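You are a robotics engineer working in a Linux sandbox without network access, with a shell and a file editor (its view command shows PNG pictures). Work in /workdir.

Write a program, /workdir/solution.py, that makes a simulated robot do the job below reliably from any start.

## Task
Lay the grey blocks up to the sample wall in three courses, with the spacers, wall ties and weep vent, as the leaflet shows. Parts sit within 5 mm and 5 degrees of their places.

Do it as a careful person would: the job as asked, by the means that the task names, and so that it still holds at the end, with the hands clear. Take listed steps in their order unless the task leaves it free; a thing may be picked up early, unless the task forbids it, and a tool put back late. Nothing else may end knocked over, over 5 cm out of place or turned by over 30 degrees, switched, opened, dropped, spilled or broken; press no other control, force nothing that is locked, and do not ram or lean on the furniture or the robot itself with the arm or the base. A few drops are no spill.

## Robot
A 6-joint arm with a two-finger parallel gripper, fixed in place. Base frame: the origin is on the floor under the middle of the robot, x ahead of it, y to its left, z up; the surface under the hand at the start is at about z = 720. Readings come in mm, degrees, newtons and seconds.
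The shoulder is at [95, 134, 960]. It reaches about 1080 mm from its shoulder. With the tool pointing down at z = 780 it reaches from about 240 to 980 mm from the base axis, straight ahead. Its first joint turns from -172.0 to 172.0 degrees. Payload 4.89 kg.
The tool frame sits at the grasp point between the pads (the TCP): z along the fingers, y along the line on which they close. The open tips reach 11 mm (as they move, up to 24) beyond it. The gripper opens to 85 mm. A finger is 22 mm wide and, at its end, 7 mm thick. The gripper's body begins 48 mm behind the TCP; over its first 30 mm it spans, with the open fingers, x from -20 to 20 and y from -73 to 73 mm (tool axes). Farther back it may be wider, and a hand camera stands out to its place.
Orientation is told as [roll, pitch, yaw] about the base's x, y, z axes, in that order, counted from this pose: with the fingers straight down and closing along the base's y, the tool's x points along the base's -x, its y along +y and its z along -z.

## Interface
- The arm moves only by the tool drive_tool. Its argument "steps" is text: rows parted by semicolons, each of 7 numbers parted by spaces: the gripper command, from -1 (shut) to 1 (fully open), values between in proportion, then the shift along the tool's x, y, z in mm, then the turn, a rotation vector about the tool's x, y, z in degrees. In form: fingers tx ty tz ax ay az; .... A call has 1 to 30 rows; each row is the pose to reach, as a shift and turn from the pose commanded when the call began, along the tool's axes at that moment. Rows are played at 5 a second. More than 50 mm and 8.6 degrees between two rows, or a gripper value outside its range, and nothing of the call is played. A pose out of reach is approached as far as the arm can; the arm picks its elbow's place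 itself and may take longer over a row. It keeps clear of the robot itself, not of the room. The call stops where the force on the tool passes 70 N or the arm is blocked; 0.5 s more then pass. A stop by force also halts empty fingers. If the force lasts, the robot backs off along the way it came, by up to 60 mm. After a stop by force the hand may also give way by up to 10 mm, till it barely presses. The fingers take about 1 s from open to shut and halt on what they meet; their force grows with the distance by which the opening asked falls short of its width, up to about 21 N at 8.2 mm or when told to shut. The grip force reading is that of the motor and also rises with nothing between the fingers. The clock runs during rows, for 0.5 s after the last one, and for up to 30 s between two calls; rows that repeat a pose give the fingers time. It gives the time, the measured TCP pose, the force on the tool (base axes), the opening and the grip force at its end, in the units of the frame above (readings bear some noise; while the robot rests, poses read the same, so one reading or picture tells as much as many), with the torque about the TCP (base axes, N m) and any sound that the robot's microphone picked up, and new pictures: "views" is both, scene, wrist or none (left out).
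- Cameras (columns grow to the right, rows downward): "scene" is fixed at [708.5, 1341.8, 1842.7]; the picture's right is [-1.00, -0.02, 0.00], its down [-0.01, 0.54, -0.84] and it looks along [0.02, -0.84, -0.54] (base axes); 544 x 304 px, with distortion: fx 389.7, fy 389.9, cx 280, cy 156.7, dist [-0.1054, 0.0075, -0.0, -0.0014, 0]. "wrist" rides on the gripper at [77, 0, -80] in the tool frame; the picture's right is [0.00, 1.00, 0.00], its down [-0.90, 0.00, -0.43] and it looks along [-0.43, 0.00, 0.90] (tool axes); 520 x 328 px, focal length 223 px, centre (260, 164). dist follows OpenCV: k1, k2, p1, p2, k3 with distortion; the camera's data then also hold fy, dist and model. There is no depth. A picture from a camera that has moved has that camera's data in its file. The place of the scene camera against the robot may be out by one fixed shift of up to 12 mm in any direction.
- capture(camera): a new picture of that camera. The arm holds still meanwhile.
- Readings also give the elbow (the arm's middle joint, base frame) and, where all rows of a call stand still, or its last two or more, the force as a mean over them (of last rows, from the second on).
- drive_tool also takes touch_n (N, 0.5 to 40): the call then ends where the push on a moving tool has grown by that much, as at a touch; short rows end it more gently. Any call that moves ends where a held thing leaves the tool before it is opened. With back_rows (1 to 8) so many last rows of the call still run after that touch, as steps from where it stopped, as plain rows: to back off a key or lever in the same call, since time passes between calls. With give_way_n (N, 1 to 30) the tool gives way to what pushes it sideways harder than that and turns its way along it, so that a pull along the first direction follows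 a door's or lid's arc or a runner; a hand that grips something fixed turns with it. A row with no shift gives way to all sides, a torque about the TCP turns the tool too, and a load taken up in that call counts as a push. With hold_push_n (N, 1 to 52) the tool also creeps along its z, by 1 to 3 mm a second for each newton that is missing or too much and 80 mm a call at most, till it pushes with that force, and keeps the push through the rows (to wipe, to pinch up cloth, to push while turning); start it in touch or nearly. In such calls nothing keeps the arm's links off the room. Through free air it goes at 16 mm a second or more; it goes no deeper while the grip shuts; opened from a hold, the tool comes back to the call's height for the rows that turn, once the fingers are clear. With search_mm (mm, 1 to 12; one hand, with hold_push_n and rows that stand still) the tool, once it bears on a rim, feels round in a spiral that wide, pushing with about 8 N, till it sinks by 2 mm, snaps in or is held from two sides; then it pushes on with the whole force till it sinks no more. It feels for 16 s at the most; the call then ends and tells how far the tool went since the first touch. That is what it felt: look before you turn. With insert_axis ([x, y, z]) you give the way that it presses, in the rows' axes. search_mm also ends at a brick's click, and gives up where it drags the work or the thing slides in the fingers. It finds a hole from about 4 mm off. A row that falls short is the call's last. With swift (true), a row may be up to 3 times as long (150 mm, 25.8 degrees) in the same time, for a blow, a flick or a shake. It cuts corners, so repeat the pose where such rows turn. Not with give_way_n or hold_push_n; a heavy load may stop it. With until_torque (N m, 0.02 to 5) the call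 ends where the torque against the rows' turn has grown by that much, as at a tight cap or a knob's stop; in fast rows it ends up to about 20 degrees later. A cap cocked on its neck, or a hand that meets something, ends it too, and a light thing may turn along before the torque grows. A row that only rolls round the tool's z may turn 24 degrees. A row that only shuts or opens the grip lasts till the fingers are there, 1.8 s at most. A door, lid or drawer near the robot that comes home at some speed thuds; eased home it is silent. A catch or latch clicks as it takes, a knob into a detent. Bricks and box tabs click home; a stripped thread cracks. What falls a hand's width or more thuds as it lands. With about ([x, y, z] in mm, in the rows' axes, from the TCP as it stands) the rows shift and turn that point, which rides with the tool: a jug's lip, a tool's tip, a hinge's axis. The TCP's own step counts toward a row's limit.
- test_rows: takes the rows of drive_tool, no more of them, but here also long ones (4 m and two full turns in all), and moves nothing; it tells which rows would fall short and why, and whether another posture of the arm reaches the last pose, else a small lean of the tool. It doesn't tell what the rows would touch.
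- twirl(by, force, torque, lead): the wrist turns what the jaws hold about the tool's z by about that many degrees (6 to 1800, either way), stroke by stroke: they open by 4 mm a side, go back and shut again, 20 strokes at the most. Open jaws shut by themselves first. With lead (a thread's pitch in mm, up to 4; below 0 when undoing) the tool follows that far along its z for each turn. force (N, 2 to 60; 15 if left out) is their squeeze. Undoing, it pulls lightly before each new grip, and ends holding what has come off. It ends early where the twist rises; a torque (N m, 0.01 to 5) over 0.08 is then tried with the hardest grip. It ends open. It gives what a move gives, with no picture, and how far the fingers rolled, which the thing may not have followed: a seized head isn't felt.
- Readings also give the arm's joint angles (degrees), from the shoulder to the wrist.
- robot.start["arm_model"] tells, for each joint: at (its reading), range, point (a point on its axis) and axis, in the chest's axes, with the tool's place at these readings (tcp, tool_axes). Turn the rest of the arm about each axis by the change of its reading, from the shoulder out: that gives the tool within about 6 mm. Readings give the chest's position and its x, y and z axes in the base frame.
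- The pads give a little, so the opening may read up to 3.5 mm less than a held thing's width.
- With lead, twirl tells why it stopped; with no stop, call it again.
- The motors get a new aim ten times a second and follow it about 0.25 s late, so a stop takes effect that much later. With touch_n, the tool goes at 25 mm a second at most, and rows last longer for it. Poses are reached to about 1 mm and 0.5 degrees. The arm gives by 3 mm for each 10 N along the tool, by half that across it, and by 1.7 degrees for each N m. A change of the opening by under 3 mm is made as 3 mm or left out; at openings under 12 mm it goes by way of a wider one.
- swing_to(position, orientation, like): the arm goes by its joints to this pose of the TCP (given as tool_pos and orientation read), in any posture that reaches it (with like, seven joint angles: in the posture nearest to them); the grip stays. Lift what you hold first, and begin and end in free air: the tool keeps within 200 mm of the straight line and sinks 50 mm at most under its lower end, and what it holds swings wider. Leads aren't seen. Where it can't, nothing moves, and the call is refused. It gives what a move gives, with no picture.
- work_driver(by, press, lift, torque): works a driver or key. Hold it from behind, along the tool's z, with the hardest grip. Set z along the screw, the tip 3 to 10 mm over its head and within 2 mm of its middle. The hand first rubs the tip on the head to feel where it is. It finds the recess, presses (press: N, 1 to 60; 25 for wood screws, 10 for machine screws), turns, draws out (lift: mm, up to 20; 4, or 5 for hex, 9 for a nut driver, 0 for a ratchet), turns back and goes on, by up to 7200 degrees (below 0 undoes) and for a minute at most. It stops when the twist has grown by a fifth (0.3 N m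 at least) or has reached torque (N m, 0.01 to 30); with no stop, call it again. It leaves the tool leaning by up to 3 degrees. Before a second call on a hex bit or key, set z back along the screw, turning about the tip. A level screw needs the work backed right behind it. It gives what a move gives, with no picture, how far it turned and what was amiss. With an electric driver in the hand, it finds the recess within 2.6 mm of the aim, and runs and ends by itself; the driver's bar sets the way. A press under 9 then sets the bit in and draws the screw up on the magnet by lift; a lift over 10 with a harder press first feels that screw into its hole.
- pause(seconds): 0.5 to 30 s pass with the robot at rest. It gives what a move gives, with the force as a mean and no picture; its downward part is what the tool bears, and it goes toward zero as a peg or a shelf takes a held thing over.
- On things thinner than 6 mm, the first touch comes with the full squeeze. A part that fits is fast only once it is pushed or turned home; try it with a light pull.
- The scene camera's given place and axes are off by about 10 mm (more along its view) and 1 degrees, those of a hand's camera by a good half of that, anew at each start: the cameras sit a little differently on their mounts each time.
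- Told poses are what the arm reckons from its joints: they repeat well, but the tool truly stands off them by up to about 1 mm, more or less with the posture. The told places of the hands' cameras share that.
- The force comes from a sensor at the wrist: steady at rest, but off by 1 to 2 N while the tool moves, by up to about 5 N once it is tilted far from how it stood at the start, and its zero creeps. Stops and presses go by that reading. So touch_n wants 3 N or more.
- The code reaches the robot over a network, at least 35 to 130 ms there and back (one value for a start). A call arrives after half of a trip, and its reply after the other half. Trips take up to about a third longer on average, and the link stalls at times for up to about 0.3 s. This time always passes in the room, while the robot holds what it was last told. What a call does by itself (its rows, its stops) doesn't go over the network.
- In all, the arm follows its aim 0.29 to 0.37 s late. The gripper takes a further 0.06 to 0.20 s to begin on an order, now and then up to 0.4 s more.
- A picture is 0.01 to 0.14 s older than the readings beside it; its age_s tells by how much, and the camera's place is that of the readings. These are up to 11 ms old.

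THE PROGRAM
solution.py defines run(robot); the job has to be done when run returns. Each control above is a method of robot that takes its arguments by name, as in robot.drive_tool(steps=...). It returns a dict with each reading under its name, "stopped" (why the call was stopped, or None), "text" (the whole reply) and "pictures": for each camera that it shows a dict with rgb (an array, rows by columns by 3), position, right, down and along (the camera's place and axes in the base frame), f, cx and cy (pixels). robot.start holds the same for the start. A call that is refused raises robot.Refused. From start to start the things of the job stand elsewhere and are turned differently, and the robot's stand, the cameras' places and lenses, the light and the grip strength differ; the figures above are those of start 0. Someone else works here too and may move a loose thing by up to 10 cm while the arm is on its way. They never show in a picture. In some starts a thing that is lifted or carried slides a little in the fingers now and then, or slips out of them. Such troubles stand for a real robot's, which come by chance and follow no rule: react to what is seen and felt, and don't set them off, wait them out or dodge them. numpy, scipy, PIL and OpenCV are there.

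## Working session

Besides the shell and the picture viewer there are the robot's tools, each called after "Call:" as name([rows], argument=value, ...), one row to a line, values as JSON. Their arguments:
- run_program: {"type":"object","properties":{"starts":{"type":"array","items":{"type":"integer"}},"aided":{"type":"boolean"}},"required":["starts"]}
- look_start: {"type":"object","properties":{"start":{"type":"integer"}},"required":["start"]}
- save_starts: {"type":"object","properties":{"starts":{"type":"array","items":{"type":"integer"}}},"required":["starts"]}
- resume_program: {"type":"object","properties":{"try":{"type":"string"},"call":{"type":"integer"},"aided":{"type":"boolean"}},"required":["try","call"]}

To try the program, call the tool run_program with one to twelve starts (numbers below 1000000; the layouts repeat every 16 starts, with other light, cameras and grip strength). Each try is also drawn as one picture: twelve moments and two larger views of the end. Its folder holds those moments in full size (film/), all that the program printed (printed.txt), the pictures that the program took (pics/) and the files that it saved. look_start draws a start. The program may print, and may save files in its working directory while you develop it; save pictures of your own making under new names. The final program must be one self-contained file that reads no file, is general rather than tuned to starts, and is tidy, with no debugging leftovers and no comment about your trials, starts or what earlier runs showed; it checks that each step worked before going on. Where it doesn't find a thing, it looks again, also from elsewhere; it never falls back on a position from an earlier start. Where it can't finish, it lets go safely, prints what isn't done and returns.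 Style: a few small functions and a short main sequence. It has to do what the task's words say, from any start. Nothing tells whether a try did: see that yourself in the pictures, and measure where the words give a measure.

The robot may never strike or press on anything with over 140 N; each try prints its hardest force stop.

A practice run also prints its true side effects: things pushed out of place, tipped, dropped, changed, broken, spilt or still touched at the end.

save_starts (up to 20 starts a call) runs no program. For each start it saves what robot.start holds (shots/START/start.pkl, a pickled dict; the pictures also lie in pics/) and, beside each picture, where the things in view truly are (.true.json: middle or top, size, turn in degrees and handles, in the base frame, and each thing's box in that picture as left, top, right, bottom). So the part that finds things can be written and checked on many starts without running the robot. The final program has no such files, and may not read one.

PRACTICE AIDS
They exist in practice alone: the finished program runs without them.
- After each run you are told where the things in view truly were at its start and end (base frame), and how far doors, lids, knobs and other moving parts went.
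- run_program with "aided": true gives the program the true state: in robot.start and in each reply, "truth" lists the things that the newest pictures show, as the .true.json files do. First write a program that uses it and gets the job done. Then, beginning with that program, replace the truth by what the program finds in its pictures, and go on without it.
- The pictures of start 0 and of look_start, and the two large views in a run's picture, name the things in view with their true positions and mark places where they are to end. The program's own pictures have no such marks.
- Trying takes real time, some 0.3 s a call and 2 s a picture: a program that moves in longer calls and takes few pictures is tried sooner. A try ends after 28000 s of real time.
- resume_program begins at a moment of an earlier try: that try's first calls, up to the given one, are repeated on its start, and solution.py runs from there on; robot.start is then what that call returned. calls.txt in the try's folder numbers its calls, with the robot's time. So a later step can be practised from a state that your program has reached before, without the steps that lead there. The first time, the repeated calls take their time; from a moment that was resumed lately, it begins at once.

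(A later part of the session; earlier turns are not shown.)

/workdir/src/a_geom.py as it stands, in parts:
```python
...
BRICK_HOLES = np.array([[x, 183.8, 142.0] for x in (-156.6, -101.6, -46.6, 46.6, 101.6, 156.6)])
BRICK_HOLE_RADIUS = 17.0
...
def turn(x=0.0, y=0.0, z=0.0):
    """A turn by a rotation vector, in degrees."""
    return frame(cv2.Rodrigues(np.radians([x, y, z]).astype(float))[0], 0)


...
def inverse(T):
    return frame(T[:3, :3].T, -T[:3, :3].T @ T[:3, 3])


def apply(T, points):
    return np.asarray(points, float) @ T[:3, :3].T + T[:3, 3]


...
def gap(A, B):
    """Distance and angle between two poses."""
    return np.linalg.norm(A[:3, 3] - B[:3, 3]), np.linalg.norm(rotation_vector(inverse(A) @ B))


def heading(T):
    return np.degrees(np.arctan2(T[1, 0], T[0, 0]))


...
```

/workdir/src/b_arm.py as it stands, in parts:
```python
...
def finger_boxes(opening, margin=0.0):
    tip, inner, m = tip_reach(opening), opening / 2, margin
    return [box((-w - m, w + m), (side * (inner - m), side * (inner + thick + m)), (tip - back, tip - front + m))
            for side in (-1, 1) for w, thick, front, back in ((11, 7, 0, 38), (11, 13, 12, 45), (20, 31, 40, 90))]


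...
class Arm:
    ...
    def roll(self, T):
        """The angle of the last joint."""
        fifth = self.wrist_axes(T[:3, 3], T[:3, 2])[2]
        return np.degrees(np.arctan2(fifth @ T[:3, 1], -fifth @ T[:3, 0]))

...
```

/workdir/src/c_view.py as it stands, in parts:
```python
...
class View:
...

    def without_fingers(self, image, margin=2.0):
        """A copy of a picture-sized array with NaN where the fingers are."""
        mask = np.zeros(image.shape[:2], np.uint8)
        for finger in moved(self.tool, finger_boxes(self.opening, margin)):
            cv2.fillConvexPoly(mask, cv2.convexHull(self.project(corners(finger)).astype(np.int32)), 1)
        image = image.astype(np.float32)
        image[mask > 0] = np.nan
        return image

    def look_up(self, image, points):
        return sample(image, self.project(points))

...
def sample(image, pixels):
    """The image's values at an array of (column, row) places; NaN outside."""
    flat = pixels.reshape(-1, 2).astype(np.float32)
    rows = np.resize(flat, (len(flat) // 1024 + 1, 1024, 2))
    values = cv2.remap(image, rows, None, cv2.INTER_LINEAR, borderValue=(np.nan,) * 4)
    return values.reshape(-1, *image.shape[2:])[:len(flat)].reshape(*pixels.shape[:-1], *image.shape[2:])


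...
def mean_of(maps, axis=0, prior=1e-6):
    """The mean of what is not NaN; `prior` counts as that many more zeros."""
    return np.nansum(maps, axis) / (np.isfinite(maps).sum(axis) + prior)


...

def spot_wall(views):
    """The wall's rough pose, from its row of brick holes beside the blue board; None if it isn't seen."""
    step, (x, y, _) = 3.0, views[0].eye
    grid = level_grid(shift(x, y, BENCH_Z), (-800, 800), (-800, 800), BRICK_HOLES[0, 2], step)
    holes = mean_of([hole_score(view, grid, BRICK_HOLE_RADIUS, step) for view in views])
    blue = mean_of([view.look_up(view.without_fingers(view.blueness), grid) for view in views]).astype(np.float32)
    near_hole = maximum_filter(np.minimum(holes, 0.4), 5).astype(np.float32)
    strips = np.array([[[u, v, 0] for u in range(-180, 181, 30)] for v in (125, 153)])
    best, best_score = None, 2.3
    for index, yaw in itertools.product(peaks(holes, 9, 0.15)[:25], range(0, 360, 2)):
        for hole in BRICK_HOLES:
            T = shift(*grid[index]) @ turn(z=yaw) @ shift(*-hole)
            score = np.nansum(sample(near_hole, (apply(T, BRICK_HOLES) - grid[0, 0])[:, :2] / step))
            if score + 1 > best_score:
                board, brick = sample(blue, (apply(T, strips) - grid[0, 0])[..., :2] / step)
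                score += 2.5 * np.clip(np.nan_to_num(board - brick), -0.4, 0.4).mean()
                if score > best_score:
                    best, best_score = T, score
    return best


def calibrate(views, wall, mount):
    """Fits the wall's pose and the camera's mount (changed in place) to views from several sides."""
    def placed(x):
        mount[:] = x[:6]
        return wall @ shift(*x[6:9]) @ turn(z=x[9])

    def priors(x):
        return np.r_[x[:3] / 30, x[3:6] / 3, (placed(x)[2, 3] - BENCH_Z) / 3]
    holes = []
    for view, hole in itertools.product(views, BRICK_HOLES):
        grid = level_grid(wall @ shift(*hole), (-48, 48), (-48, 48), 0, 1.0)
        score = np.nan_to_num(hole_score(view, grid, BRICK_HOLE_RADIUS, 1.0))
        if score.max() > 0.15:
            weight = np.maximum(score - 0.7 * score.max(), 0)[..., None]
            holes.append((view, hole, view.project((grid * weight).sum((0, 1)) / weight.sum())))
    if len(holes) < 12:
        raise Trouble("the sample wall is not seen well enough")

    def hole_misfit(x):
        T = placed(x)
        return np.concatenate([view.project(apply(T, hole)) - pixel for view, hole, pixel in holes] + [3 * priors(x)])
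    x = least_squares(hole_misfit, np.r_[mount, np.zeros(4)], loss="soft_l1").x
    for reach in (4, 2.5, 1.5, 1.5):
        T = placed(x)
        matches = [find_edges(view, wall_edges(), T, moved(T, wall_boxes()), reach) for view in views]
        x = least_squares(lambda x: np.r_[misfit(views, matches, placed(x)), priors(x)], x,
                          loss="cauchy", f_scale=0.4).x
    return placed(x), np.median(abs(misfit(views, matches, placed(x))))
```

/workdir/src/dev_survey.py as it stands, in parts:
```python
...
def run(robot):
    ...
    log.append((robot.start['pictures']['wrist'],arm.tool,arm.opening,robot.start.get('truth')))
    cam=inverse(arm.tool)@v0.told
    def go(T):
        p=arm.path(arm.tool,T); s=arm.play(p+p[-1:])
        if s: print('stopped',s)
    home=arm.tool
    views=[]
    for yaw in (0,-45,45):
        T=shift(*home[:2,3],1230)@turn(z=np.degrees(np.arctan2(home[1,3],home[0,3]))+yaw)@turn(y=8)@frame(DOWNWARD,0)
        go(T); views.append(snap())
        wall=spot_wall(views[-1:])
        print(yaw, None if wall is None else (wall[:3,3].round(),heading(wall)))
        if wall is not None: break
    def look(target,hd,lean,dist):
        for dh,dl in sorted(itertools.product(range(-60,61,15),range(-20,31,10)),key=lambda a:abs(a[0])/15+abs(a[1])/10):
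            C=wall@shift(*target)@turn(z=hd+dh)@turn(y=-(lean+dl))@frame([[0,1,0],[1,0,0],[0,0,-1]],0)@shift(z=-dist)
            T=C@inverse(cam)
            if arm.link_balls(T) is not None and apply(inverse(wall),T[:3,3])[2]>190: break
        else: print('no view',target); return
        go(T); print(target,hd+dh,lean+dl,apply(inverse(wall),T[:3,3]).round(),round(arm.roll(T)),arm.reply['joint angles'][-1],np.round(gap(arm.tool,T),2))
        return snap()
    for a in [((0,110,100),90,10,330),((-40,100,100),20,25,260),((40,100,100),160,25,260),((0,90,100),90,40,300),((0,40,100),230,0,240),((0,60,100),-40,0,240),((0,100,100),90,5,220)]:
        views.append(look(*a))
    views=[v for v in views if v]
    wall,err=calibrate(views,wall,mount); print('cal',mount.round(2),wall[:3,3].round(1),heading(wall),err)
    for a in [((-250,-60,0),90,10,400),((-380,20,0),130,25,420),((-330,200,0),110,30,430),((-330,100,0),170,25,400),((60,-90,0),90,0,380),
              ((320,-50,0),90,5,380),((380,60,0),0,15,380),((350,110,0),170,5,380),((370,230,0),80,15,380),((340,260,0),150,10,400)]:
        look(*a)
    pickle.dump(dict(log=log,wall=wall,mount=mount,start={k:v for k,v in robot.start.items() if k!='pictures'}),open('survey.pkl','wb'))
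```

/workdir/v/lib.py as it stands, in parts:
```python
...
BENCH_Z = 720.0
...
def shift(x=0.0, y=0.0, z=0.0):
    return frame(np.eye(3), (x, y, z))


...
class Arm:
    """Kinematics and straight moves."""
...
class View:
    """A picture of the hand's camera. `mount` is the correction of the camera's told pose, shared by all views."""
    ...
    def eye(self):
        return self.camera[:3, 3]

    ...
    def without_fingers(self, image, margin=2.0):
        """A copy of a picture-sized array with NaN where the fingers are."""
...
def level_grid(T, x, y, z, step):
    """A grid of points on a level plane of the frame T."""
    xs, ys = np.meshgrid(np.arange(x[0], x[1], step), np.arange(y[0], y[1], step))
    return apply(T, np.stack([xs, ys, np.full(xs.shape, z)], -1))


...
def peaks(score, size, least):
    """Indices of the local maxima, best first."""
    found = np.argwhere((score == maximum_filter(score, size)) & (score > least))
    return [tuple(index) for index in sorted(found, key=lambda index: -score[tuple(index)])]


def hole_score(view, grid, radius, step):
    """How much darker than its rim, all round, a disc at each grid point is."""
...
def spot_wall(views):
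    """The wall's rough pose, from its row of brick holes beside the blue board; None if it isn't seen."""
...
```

View /workdir/v/a.png

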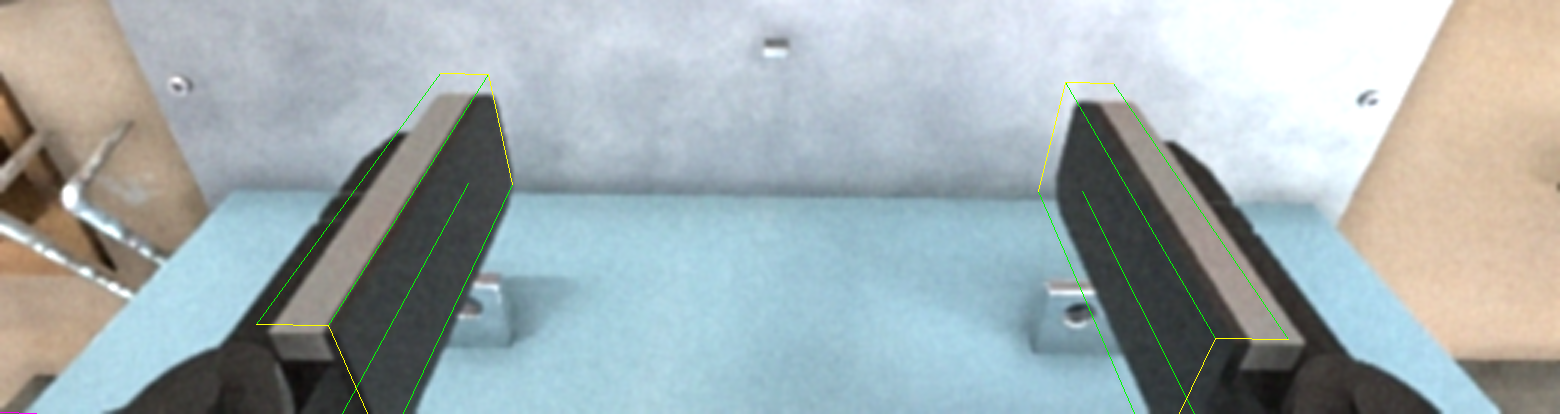

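```bash
cd /workdir/src; sed -i 's/((11, 7, 0, 38), (11, 13, 12, 45), (20, 31, 40, 90))/((11, 7, 1, 40), (7, 13, 4, 45), (13, 27, 44, 90))/' b_arm.py; sed -i 's/def without_fingers(self, image, margin=2.0)/def without_fingers(self, image, margin=1.5)/' c_view.py
python3 - <<'EOF'
s=open('dev_survey.py').read()
s=s.replace("    wall,err=calibrate(views,wall,mount); print('cal',mount.round(2),wall[:3,3].round(1),heading(wall),err)","    try:\n        wall,err=calibrate(views,wall,mount); print('cal',mount.round(2),wall[:3,3].round(1),heading(wall),err)\n    except Trouble as e: print(e)")
s=s.replace("        if wall is not None: break\n","        if wall is not None: break\n    if wall is None: return\n")
s=s.replace("        go(T); print(target,hd+dh,lean+dl,apply(inverse(wall),T[:3,3]).round(),round(arm.roll(T)),arm.reply['joint angles'][-1],np.round(gap(arm.tool,T),2))","        go(T)")
open('dev_survey.py','w').write(s)
EOF
cat a_geom.py b_arm.py c_view.py dev_survey.py > ../solution.py; cat a_geom.py b_arm.py c_view.py > ../v/lib.py
```

```text
(no output)
```

Call:
run_program(starts=[1], aided=true)

```text
start 1: the program ran to its end; ended at 10 s after 6 calls; force stops 0; side effects: none; picture: runs/004_start1/film.png
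truly, at the start (base frame, mm): slim block middle [878.0, 170.0, 748.0], turned -130.0 degrees; slim block middle [231.0, -425.0, 748.0], turned 39.0 degrees; joint spacer middle [722.0, 84.0, 739.0], turned -125.0 degrees; joint spacer middle [879.0, -92.0, 739.0], turned -61.0 degrees; joint spacer middle [700.0, -70.0, 739.0], turned 49.0 degrees; joint spacer middle [604.0, -98.0, 739.0], turned -132.0 degrees; slim half block middle [433.0, -382.0, 748.0], turned -133.0 degrees; slim block middle [923.0, 80.0, 748.0], turned -138.0 degrees; slim half block middle [320.0, -489.0, 748.0], turned -78.0 degrees; joint spacer middle [664.0, 6.0, 739.0], turned 41.0 degrees; joint spacer middle [600.0, -211.0, 739.0], turned -172.0 degrees; joint spacer middle [483.0, -285.0, 739.0], turned -106.0 degrees; joint spacer middle [377.0, -323.0, 739.0], turned 4.0 degrees; slim block middle [999.0, 38.0, 748.0], turned -135.0 degrees; slim block middle [1009.0, -106.0, 748.0], turned 59.0 degrees; wall tie middle [448.0, -603.0, 740.0], turned 109.0 degrees
truly, at the end (base frame, mm): slim block middle [878.0, 170.0, 748.0], turned -130.0 degrees; slim block middle [231.0, -425.0, 748.0], turned 39.0 degrees; joint spacer middle [722.0, 84.0, 739.0], turned -125.0 degrees; joint spacer middle [879.0, -92.0, 739.0], turned -61.0 degrees; joint spacer middle [700.0, -70.0, 739.0], turned 49.0 degrees; joint spacer middle [604.0, -98.0, 739.0], turned -132.0 degrees; slim half block middle [433.0, -382.0, 748.0], turned -133.0 degrees; slim block middle [923.0, 80.0, 748.0], turned -138.0 degrees; slim half block middle [320.0, -489.0, 748.0], turned -78.0 degrees; joint spacer middle [664.0, 6.0, 739.0], turned 41.0 degrees; joint spacer middle [600.0, -211.0, 739.0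], turned -172.0 degrees; joint spacer middle [483.0, -285.0, 739.0], turned -106.0 degrees; joint spacer middle [377.0, -323.0, 739.0], turned 4.0 degrees; slim block middle [999.0, 38.0, 748.0], turned -135.0 degrees; slim block middle [1009.0, -106.0, 748.0], turned 59.0 degrees; wall tie middle [448.0, -603.0, 740.0], turned 109.0 degrees
0 None
-45 None
45 None
```

```bash
cd /workdir/v; cat > t3.py <<'EOF'
from lib import *
import pickle,json,glob,time,sys
class R: pass
R.start=pickle.load(open('../shots/1/start.pkl','rb'))
arm=Arm(R); mount=np.zeros(6)
v0=View(R.start['pictures']['wrist'],arm.tool,85,mount); cam=inverse(arm.tool)@v0.told
out=[]
for p in sorted(glob.glob('../runs/004_start1/pics/*_wrist.png'))[1:]:
    d=json.load(open(p[:-3]+'json')); d['rgb']=cv2.imread(p)[...,::-1]
    v=View(d,None,85,mount); v.tool=v.told@inverse(cam)
    im=v.without_fingers(v.rgb); a=np.where(np.isnan(im),v.rgb+[0,60,0],im)[...,::-1]; out.append(np.clip(a,0,255).astype(np.uint8))
    grid = level_grid(shift(*v.eye[:2], BENCH_Z), (-792, 792), (-792, 792), 142, 3)
    h=hole_score(v,grid,17,3); print([round(float(h[i]),2) for i in peaks(np.nan_to_num(h),9,.1)][:8],spot_wall([v]))
cv2.imwrite('a.png',np.hstack(out))
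EOF
python3 t3.py
```

```text
[0.89, 0.83, 0.77, 0.52, 0.5, 0.42, 0.42, 0.37] None
[0.77, 0.76, 0.76, 0.43, 0.42, 0.41, 0.36, 0.29] None
[0.76, 0.68, 0.65, 0.51, 0.44, 0.35, 0.33, 0.29] None
```

View /workdir/v/a.png

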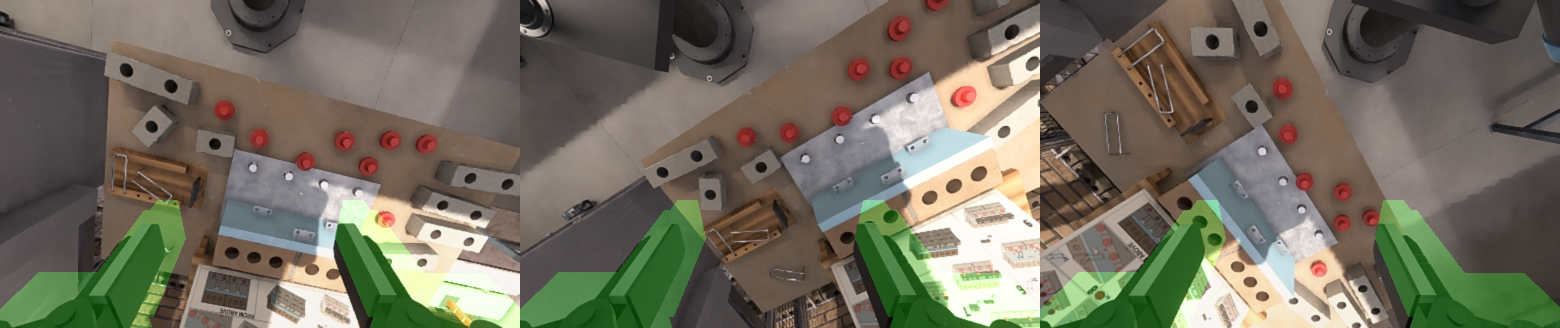

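```bash
cd /workdir/src; python3 - <<'EOF'
s=open('c_view.py').read()
a=s.index('def spot_wall'); b=s.index('def calibrate')
s=s[:a]+'''def spot_wall(views):
    """The wall's rough pose, from its row of brick holes beside the blue board; None if it isn't seen."""
    step, (x, y, _) = 3.0, views[0].eye
    grid = level_grid(shift(x, y, BENCH_Z), (-800, 800), (-800, 800), BRICK_HOLES[0, 2], step)
    scores = [hole_score(view, grid, BRICK_HOLE_RADIUS, step) for view in views]
    near = [np.minimum(maximum_filter(np.nan_to_num(score), 7), 0.4) for score in scores]
    holes = mean_of([np.where(found > 0.25, found, found + 0 * score) for found, score in zip(near, scores)])
    holes = cv2.blur(holes.astype(np.float32), (3, 3))
    blue = mean_of([view.look_up(view.without_fingers(view.blueness), grid) for view in views]).astype(np.float32)
    strips = np.array([[[u, v, 0] for u in range(-180, 181, 30)] for v in (125, 153)])
    best, best_score = None, 2.2
    for index, yaw in itertools.product(peaks(mean_of(scores), 9, 0.15)[:30], range(0, 360, 2)):
        for hole in BRICK_HOLES:
            T = shift(*grid[index]) @ turn(z=yaw) @ shift(*-hole)
            score = np.nansum(sample(holes, (apply(T, BRICK_HOLES) - grid[0, 0])[:, :2] / step))
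            if score + 0.6 > best_score:
                board, brick = sample(blue, (apply(T, strips) - grid[0, 0])[..., :2] / step)
                score += 2 * np.clip(np.nan_to_num(board - brick), -0.3, 0.3).mean()
                if score > best_score:
                    best, best_score = T, score
    return best


'''+s[b:]
open('c_view.py','w').write(s)
s=open('dev_survey.py').read()
s=s.replace("turn(y=8)","turn(y=-12)").replace("spot_wall(views[-1:])","spot_wall(views)")
open('dev_survey.py','w').write(s)
EOF
cat a_geom.py b_arm.py c_view.py dev_survey.py > ../solution.py; cat a_geom.py b_arm.py c_view.py > ../v/lib.py; cd ../v; python3 - <<'EOF'
from lib import *
import pickle,json,glob,time,sys
class R: pass
R.start=pickle.load(open('../shots/1/start.pkl','rb'))
arm=Arm(R); mount=np.zeros(6)
v0=View(R.start['pictures']['wrist'],arm.tool,85,mount); cam=inverse(arm.tool)@v0.told
vs=[]
for p in sorted(glob.glob('../runs/004_start1/pics/*_wrist.png'))[1:]:
    d=json.load(open(p[:-3]+'json')); d['rgb']=cv2.imread(p)[...,::-1]
    v=View(d,None,85,mount); v.tool=v.told@inverse(cam); vs.append(v)
    t=time.time();w=spot_wall(vs); print(None if w is None else (w[:3,3],heading(w)),time.time()-t)
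EOF
```

```text
None 1.0218169689178467
(array([ 663.20671522, -248.30805426,  720.        ]), np.float64(-136.0)) 1.3491711616516113
(array([ 659.95642476, -250.90055681,  720.        ]), np.float64(-134.0)) 0.9476735591888428
```

Call:
run_program(starts=[1,2,3,6], aided=true)

```text
start 1: the program ran to its end; ended at 68 s after 37 calls; force stops 0; side effects: none; picture: runs/005_start1/film.png
truly, at the start (base frame, mm): slim block middle [878.0, 170.0, 748.0], turned -130.0 degrees; slim block middle [231.0, -425.0, 748.0], turned 39.0 degrees; joint spacer middle [722.0, 84.0, 739.0], turned -125.0 degrees; joint spacer middle [879.0, -92.0, 739.0], turned -61.0 degrees; joint spacer middle [700.0, -70.0, 739.0], turned 49.0 degrees; joint spacer middle [604.0, -98.0, 739.0], turned -132.0 degrees; slim half block middle [433.0, -382.0, 748.0], turned -133.0 degrees; slim block middle [923.0, 80.0, 748.0], turned -138.0 degrees; slim half block middle [320.0, -489.0, 748.0], turned -78.0 degrees; joint spacer middle [664.0, 6.0, 739.0], turned 41.0 degrees; joint spacer middle [600.0, -211.0, 739.0], turned -172.0 degrees; joint spacer middle [483.0, -285.0, 739.0], turned -106.0 degrees; joint spacer middle [377.0, -323.0, 739.0], turned 4.0 degrees; slim block middle [999.0, 38.0, 748.0], turned -135.0 degrees; slim block middle [1009.0, -106.0, 748.0], turned 59.0 degrees; wall tie middle [448.0, -603.0, 740.0], turned 109.0 degrees
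truly, at the end (base frame, mm): slim block middle [878.0, 170.0, 748.0], turned -130.0 degrees; slim block middle [231.0, -425.0, 748.0], turned 39.0 degrees; joint spacer middle [722.0, 84.0, 739.0], turned -125.0 degrees; joint spacer middle [879.0, -92.0, 739.0], turned -61.0 degrees; joint spacer middle [700.0, -70.0, 739.0], turned 49.0 degrees; joint spacer middle [604.0, -98.0, 739.0], turned -132.0 degrees; slim half block middle [433.0, -382.0, 748.0], turned -133.0 degrees; slim block middle [923.0, 80.0, 748.0], turned -138.0 degrees; slim half block middle [320.0, -489.0, 748.0], turned -78.0 degrees; joint spacer middle [664.0, 6.0, 739.0], turned 41.0 degrees; joint spacer middle [600.0, -211.0, 739.0], turned -172.0 degrees; joint spacer middle [483.0, -285.0, 739.0], turned -106.0 degrees; joint spacer middle [377.0, -323.0, 739.0], turned 4.0 degrees; slim block middle [999.0, 38.0, 748.0], turned -135.0 degrees; slim block middle [1009.0, -106.0, 748.0], turned 59.0 degrees; wall tie middle [448.0, -603.0, 740.0], turned 109.0 degrees
0 (array([ 652., -251.,  720.]), np.float64(-134.0))
cal [ 4.93 -4.78  5.33  0.43  0.13 -0.18] [ 650.4 -235.4  719.8] -134.9529975731084 0.24474920478639944

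start 2: the program ran to its end; ended at 69 s after 37 calls; force stops 0; side effects: none; picture: runs/005_start2/film.png
truly, at the start (base frame, mm): slim block middle [767.0, 103.0, 748.0], turned -126.0 degrees; slim block middle [188.0, -487.0, 748.0], turned -132.0 degrees; joint spacer middle [764.0, -86.0, 739.0], turned 118.0 degrees; joint spacer middle [596.0, -211.0, 739.0], turned 53.0 degrees; joint spacer middle [654.0, -88.0, 739.0], turned -129.0 degrees; joint spacer middle [353.0, -285.0, 739.0], turned -178.0 degrees; slim half block middle [326.0, -533.0, 748.0], turned -117.0 degrees; slim block middle [867.0, 18.0, 748.0], turned -133.0 degrees; slim half block middle [238.0, -629.0, 748.0], turned -106.0 degrees; joint spacer middle [468.0, -154.0, 739.0], turned 5.0 degrees; joint spacer middle [494.0, -314.0, 739.0], turned -14.0 degrees; joint spacer middle [286.0, -356.0, 739.0], turned -147.0 degrees; joint spacer middle [403.0, -357.0, 739.0], turned -51.0 degrees; slim block middle [922.0, -64.0, 748.0], turned -135.0 degrees; slim block middle [1007.0, -184.0, 748.0], turned -134.0 degrees; wall tie middle [459.0, -475.0, 733.0], turned 159.0 degrees
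truly, at the end (base frame, mm): slim block middle [767.0, 103.0, 748.0], turned -126.0 degrees; slim block middle [188.0, -487.0, 748.0], turned -132.0 degrees; joint spacer middle [764.0, -86.0, 739.0], turned 118.0 degrees; joint spacer middle [596.0, -211.0, 739.0], turned 53.0 degrees; joint spacer middle [654.0, -88.0, 739.0], turned -129.0 degrees; joint spacer middle [353.0, -285.0, 739.0], turned -178.0 degrees; slim half block middle [326.0, -533.0, 748.0], turned -117.0 degrees; slim block middle [867.0, 18.0, 748.0], turned -133.0 degrees; slim half block middle [238.0, -629.0, 748.0], turned -106.0 degrees; joint spacer middle [468.0, -154.0, 739.0], turned 5.0 degrees; joint spacer middle [494.0, -314.0, 739.0], turned -14.0 degrees; joint spacer middle [286.0, -356.0, 739.0], turned -147.0 degrees; joint spacer middle [403.0, -357.0, 739.0], turned -51.0 degrees; slim block middle [922.0, -64.0, 748.0], turned -135.0 degrees; slim block middle [1007.0, -184.0, 748.0], turned -134.0 degrees; wall tie middle [459.0, -475.0, 733.0], turned 159.0 degrees
0 (array([ 576., -290.,  720.]), np.float64(-136.0))
cal [-3.95  0.24 11.66 -0.5  -0.43 -0.42] [ 579.9 -304.4  719.4] -134.90398512202228 0.20828343062812843

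start 3: the program ran to its end; ended at 67 s after 37 calls; force stops 0; side effects: none; picture: runs/005_start3/film.png
truly, at the start (base frame, mm): slim block middle [850.0, 192.0, 748.0], turned -131.0 degrees; slim block middle [309.0, -331.0, 748.0], turned -135.0 degrees; joint spacer middle [679.0, 60.0, 739.0], turned -31.0 degrees; joint spacer middle [734.0, 0.0, 739.0], turned 130.0 degrees; joint spacer middle [647.0, -27.0, 739.0], turned -168.0 degrees; joint spacer middle [581.0, -113.0, 739.0], turned -120.0 degrees; slim half block middle [388.0, -374.0, 748.0], turned 59.0 degrees; slim block middle [932.0, 127.0, 748.0], turned -122.0 degrees; slim half block middle [308.0, -491.0, 748.0], turned 63.0 degrees; joint spacer middle [562.0, -224.0, 739.0], turned 151.0 degrees; joint spacer middle [648.0, -161.0, 739.0], turned -90.0 degrees; joint spacer middle [429.0, -223.0, 739.0], turned 96.0 degrees; joint spacer middle [498.0, -339.0, 739.0], turned 172.0 degrees; slim block middle [981.0, 18.0, 748.0], turned 38.0 degrees; slim block middle [1116.0, -151.0, 748.0], turned 162.0 degrees; wall tie middle [660.0, -631.0, 723.0], turned -46.0 degrees
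truly, at the end (base frame, mm): slim block middle [850.0, 192.0, 748.0], turned -131.0 degrees; slim block middle [309.0, -331.0, 748.0], turned -135.0 degrees; joint spacer middle [679.0, 60.0, 739.0], turned -31.0 degrees; joint spacer middle [734.0, 0.0, 739.0], turned 130.0 degrees; joint spacer middle [647.0, -27.0, 739.0], turned -168.0 degrees; joint spacer middle [581.0, -113.0, 739.0], turned -120.0 degrees; slim half block middle [388.0, -374.0, 748.0], turned 59.0 degrees; slim block middle [932.0, 127.0, 748.0], turned -122.0 degrees; slim half block middle [308.0, -491.0, 748.0], turned 63.0 degrees; joint spacer middle [562.0, -224.0, 739.0], turned 151.0 degrees; joint spacer middle [648.0, -161.0, 739.0], turned -90.0 degrees; joint spacer middle [429.0, -223.0, 739.0], turned 96.0 degrees; joint spacer middle [498.0, -339.0, 739.0], turned 172.0 degrees; slim block middle [981.0, 18.0, 748.0], turned 38.0 degrees; slim block middle [1116.0, -151.0, 748.0], turned 162.0 degrees; wall tie middle [660.0, -631.0, 723.0], turned -46.0 degrees
0 (array([ 703., -200.,  720.]), np.float64(-136.0))
cal [-0.32 -0.35  5.83  0.93 -0.19  0.08] [ 685.5 -197.1  720.1] -135.01894485004945 0.2286604176138101

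start 6: the program ran to its end; ended at 76 s after 41 calls; force stops 0; side effects: none; picture: runs/005_start6/film.png
truly, at the start (base frame, mm): slim block middle [460.0, 541.0, 748.0], turned -89.0 degrees; slim block middle [433.0, -214.0, 748.0], turned -90.0 degrees; joint spacer middle [380.0, 184.0, 739.0], turned 113.0 degrees; joint spacer middle [488.0, 371.0, 739.0], turned 63.0 degrees; joint spacer middle [689.0, 447.0, 739.0], turned 124.0 degrees; joint spacer middle [486.0, 253.0, 739.0], turned -138.0 degrees; slim half block middle [456.0, -52.0, 748.0], turned -86.0 degrees; slim block middle [532.0, 588.0, 748.0], turned -90.0 degrees; slim half block middle [555.0, -258.0, 748.0], turned -32.0 degrees; joint spacer middle [496.0, 128.0, 739.0], turned -176.0 degrees; joint spacer middle [514.0, 42.0, 739.0], turned 88.0 degrees; joint spacer middle [412.0, 76.0, 739.0], turned -95.0 degrees; joint spacer middle [791.0, -53.0, 739.0], turned -21.0 degrees; slim block middle [643.0, 609.0, 748.0], turned 99.0 degrees; slim block middle [881.0, 541.0, 748.0], turned 177.0 degrees; wall tie middle [704.0, -194.0, 740.0], turned -174.0 degrees
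truly, at the end (base frame, mm): slim block middle [460.0, 541.0, 748.0], turned -89.0 degrees; slim block middle [433.0, -214.0, 748.0], turned -90.0 degrees; joint spacer middle [380.0, 184.0, 739.0], turned 113.0 degrees; joint spacer middle [488.0, 371.0, 739.0], turned 63.0 degrees; joint spacer middle [689.0, 447.0, 739.0], turned 124.0 degrees; joint spacer middle [486.0, 253.0, 739.0], turned -138.0 degrees; slim half block middle [456.0, -52.0, 748.0], turned -86.0 degrees; slim block middle [532.0, 588.0, 748.0], turned -90.0 degrees; slim half block middle [555.0, -258.0, 748.0], turned -32.0 degrees; joint spacer middle [496.0, 128.0, 739.0], turned -176.0 degrees; joint spacer middle [514.0, 42.0, 739.0], turned 88.0 degrees; joint spacer middle [412.0, 76.0, 739.0], turned -95.0 degrees; joint spacer middle [791.0, -53.0, 739.0], turned -21.0 degrees; slim block middle [643.0, 609.0, 748.0], turned 99.0 degrees; slim block middle [881.0, 541.0, 748.0], turned 177.0 degrees; wall tie middle [704.0, -194.0, 740.0], turned -174.0 degrees
0 None
-45 None
45 (array([570., 195., 720.]), np.float64(-90.00000000000001))
cal [ 0.38  1.05 -6.07 -0.29 -0.16  0.12] [574.8 196.  719.9] -90.01852325953979 0.2398804964575032
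```

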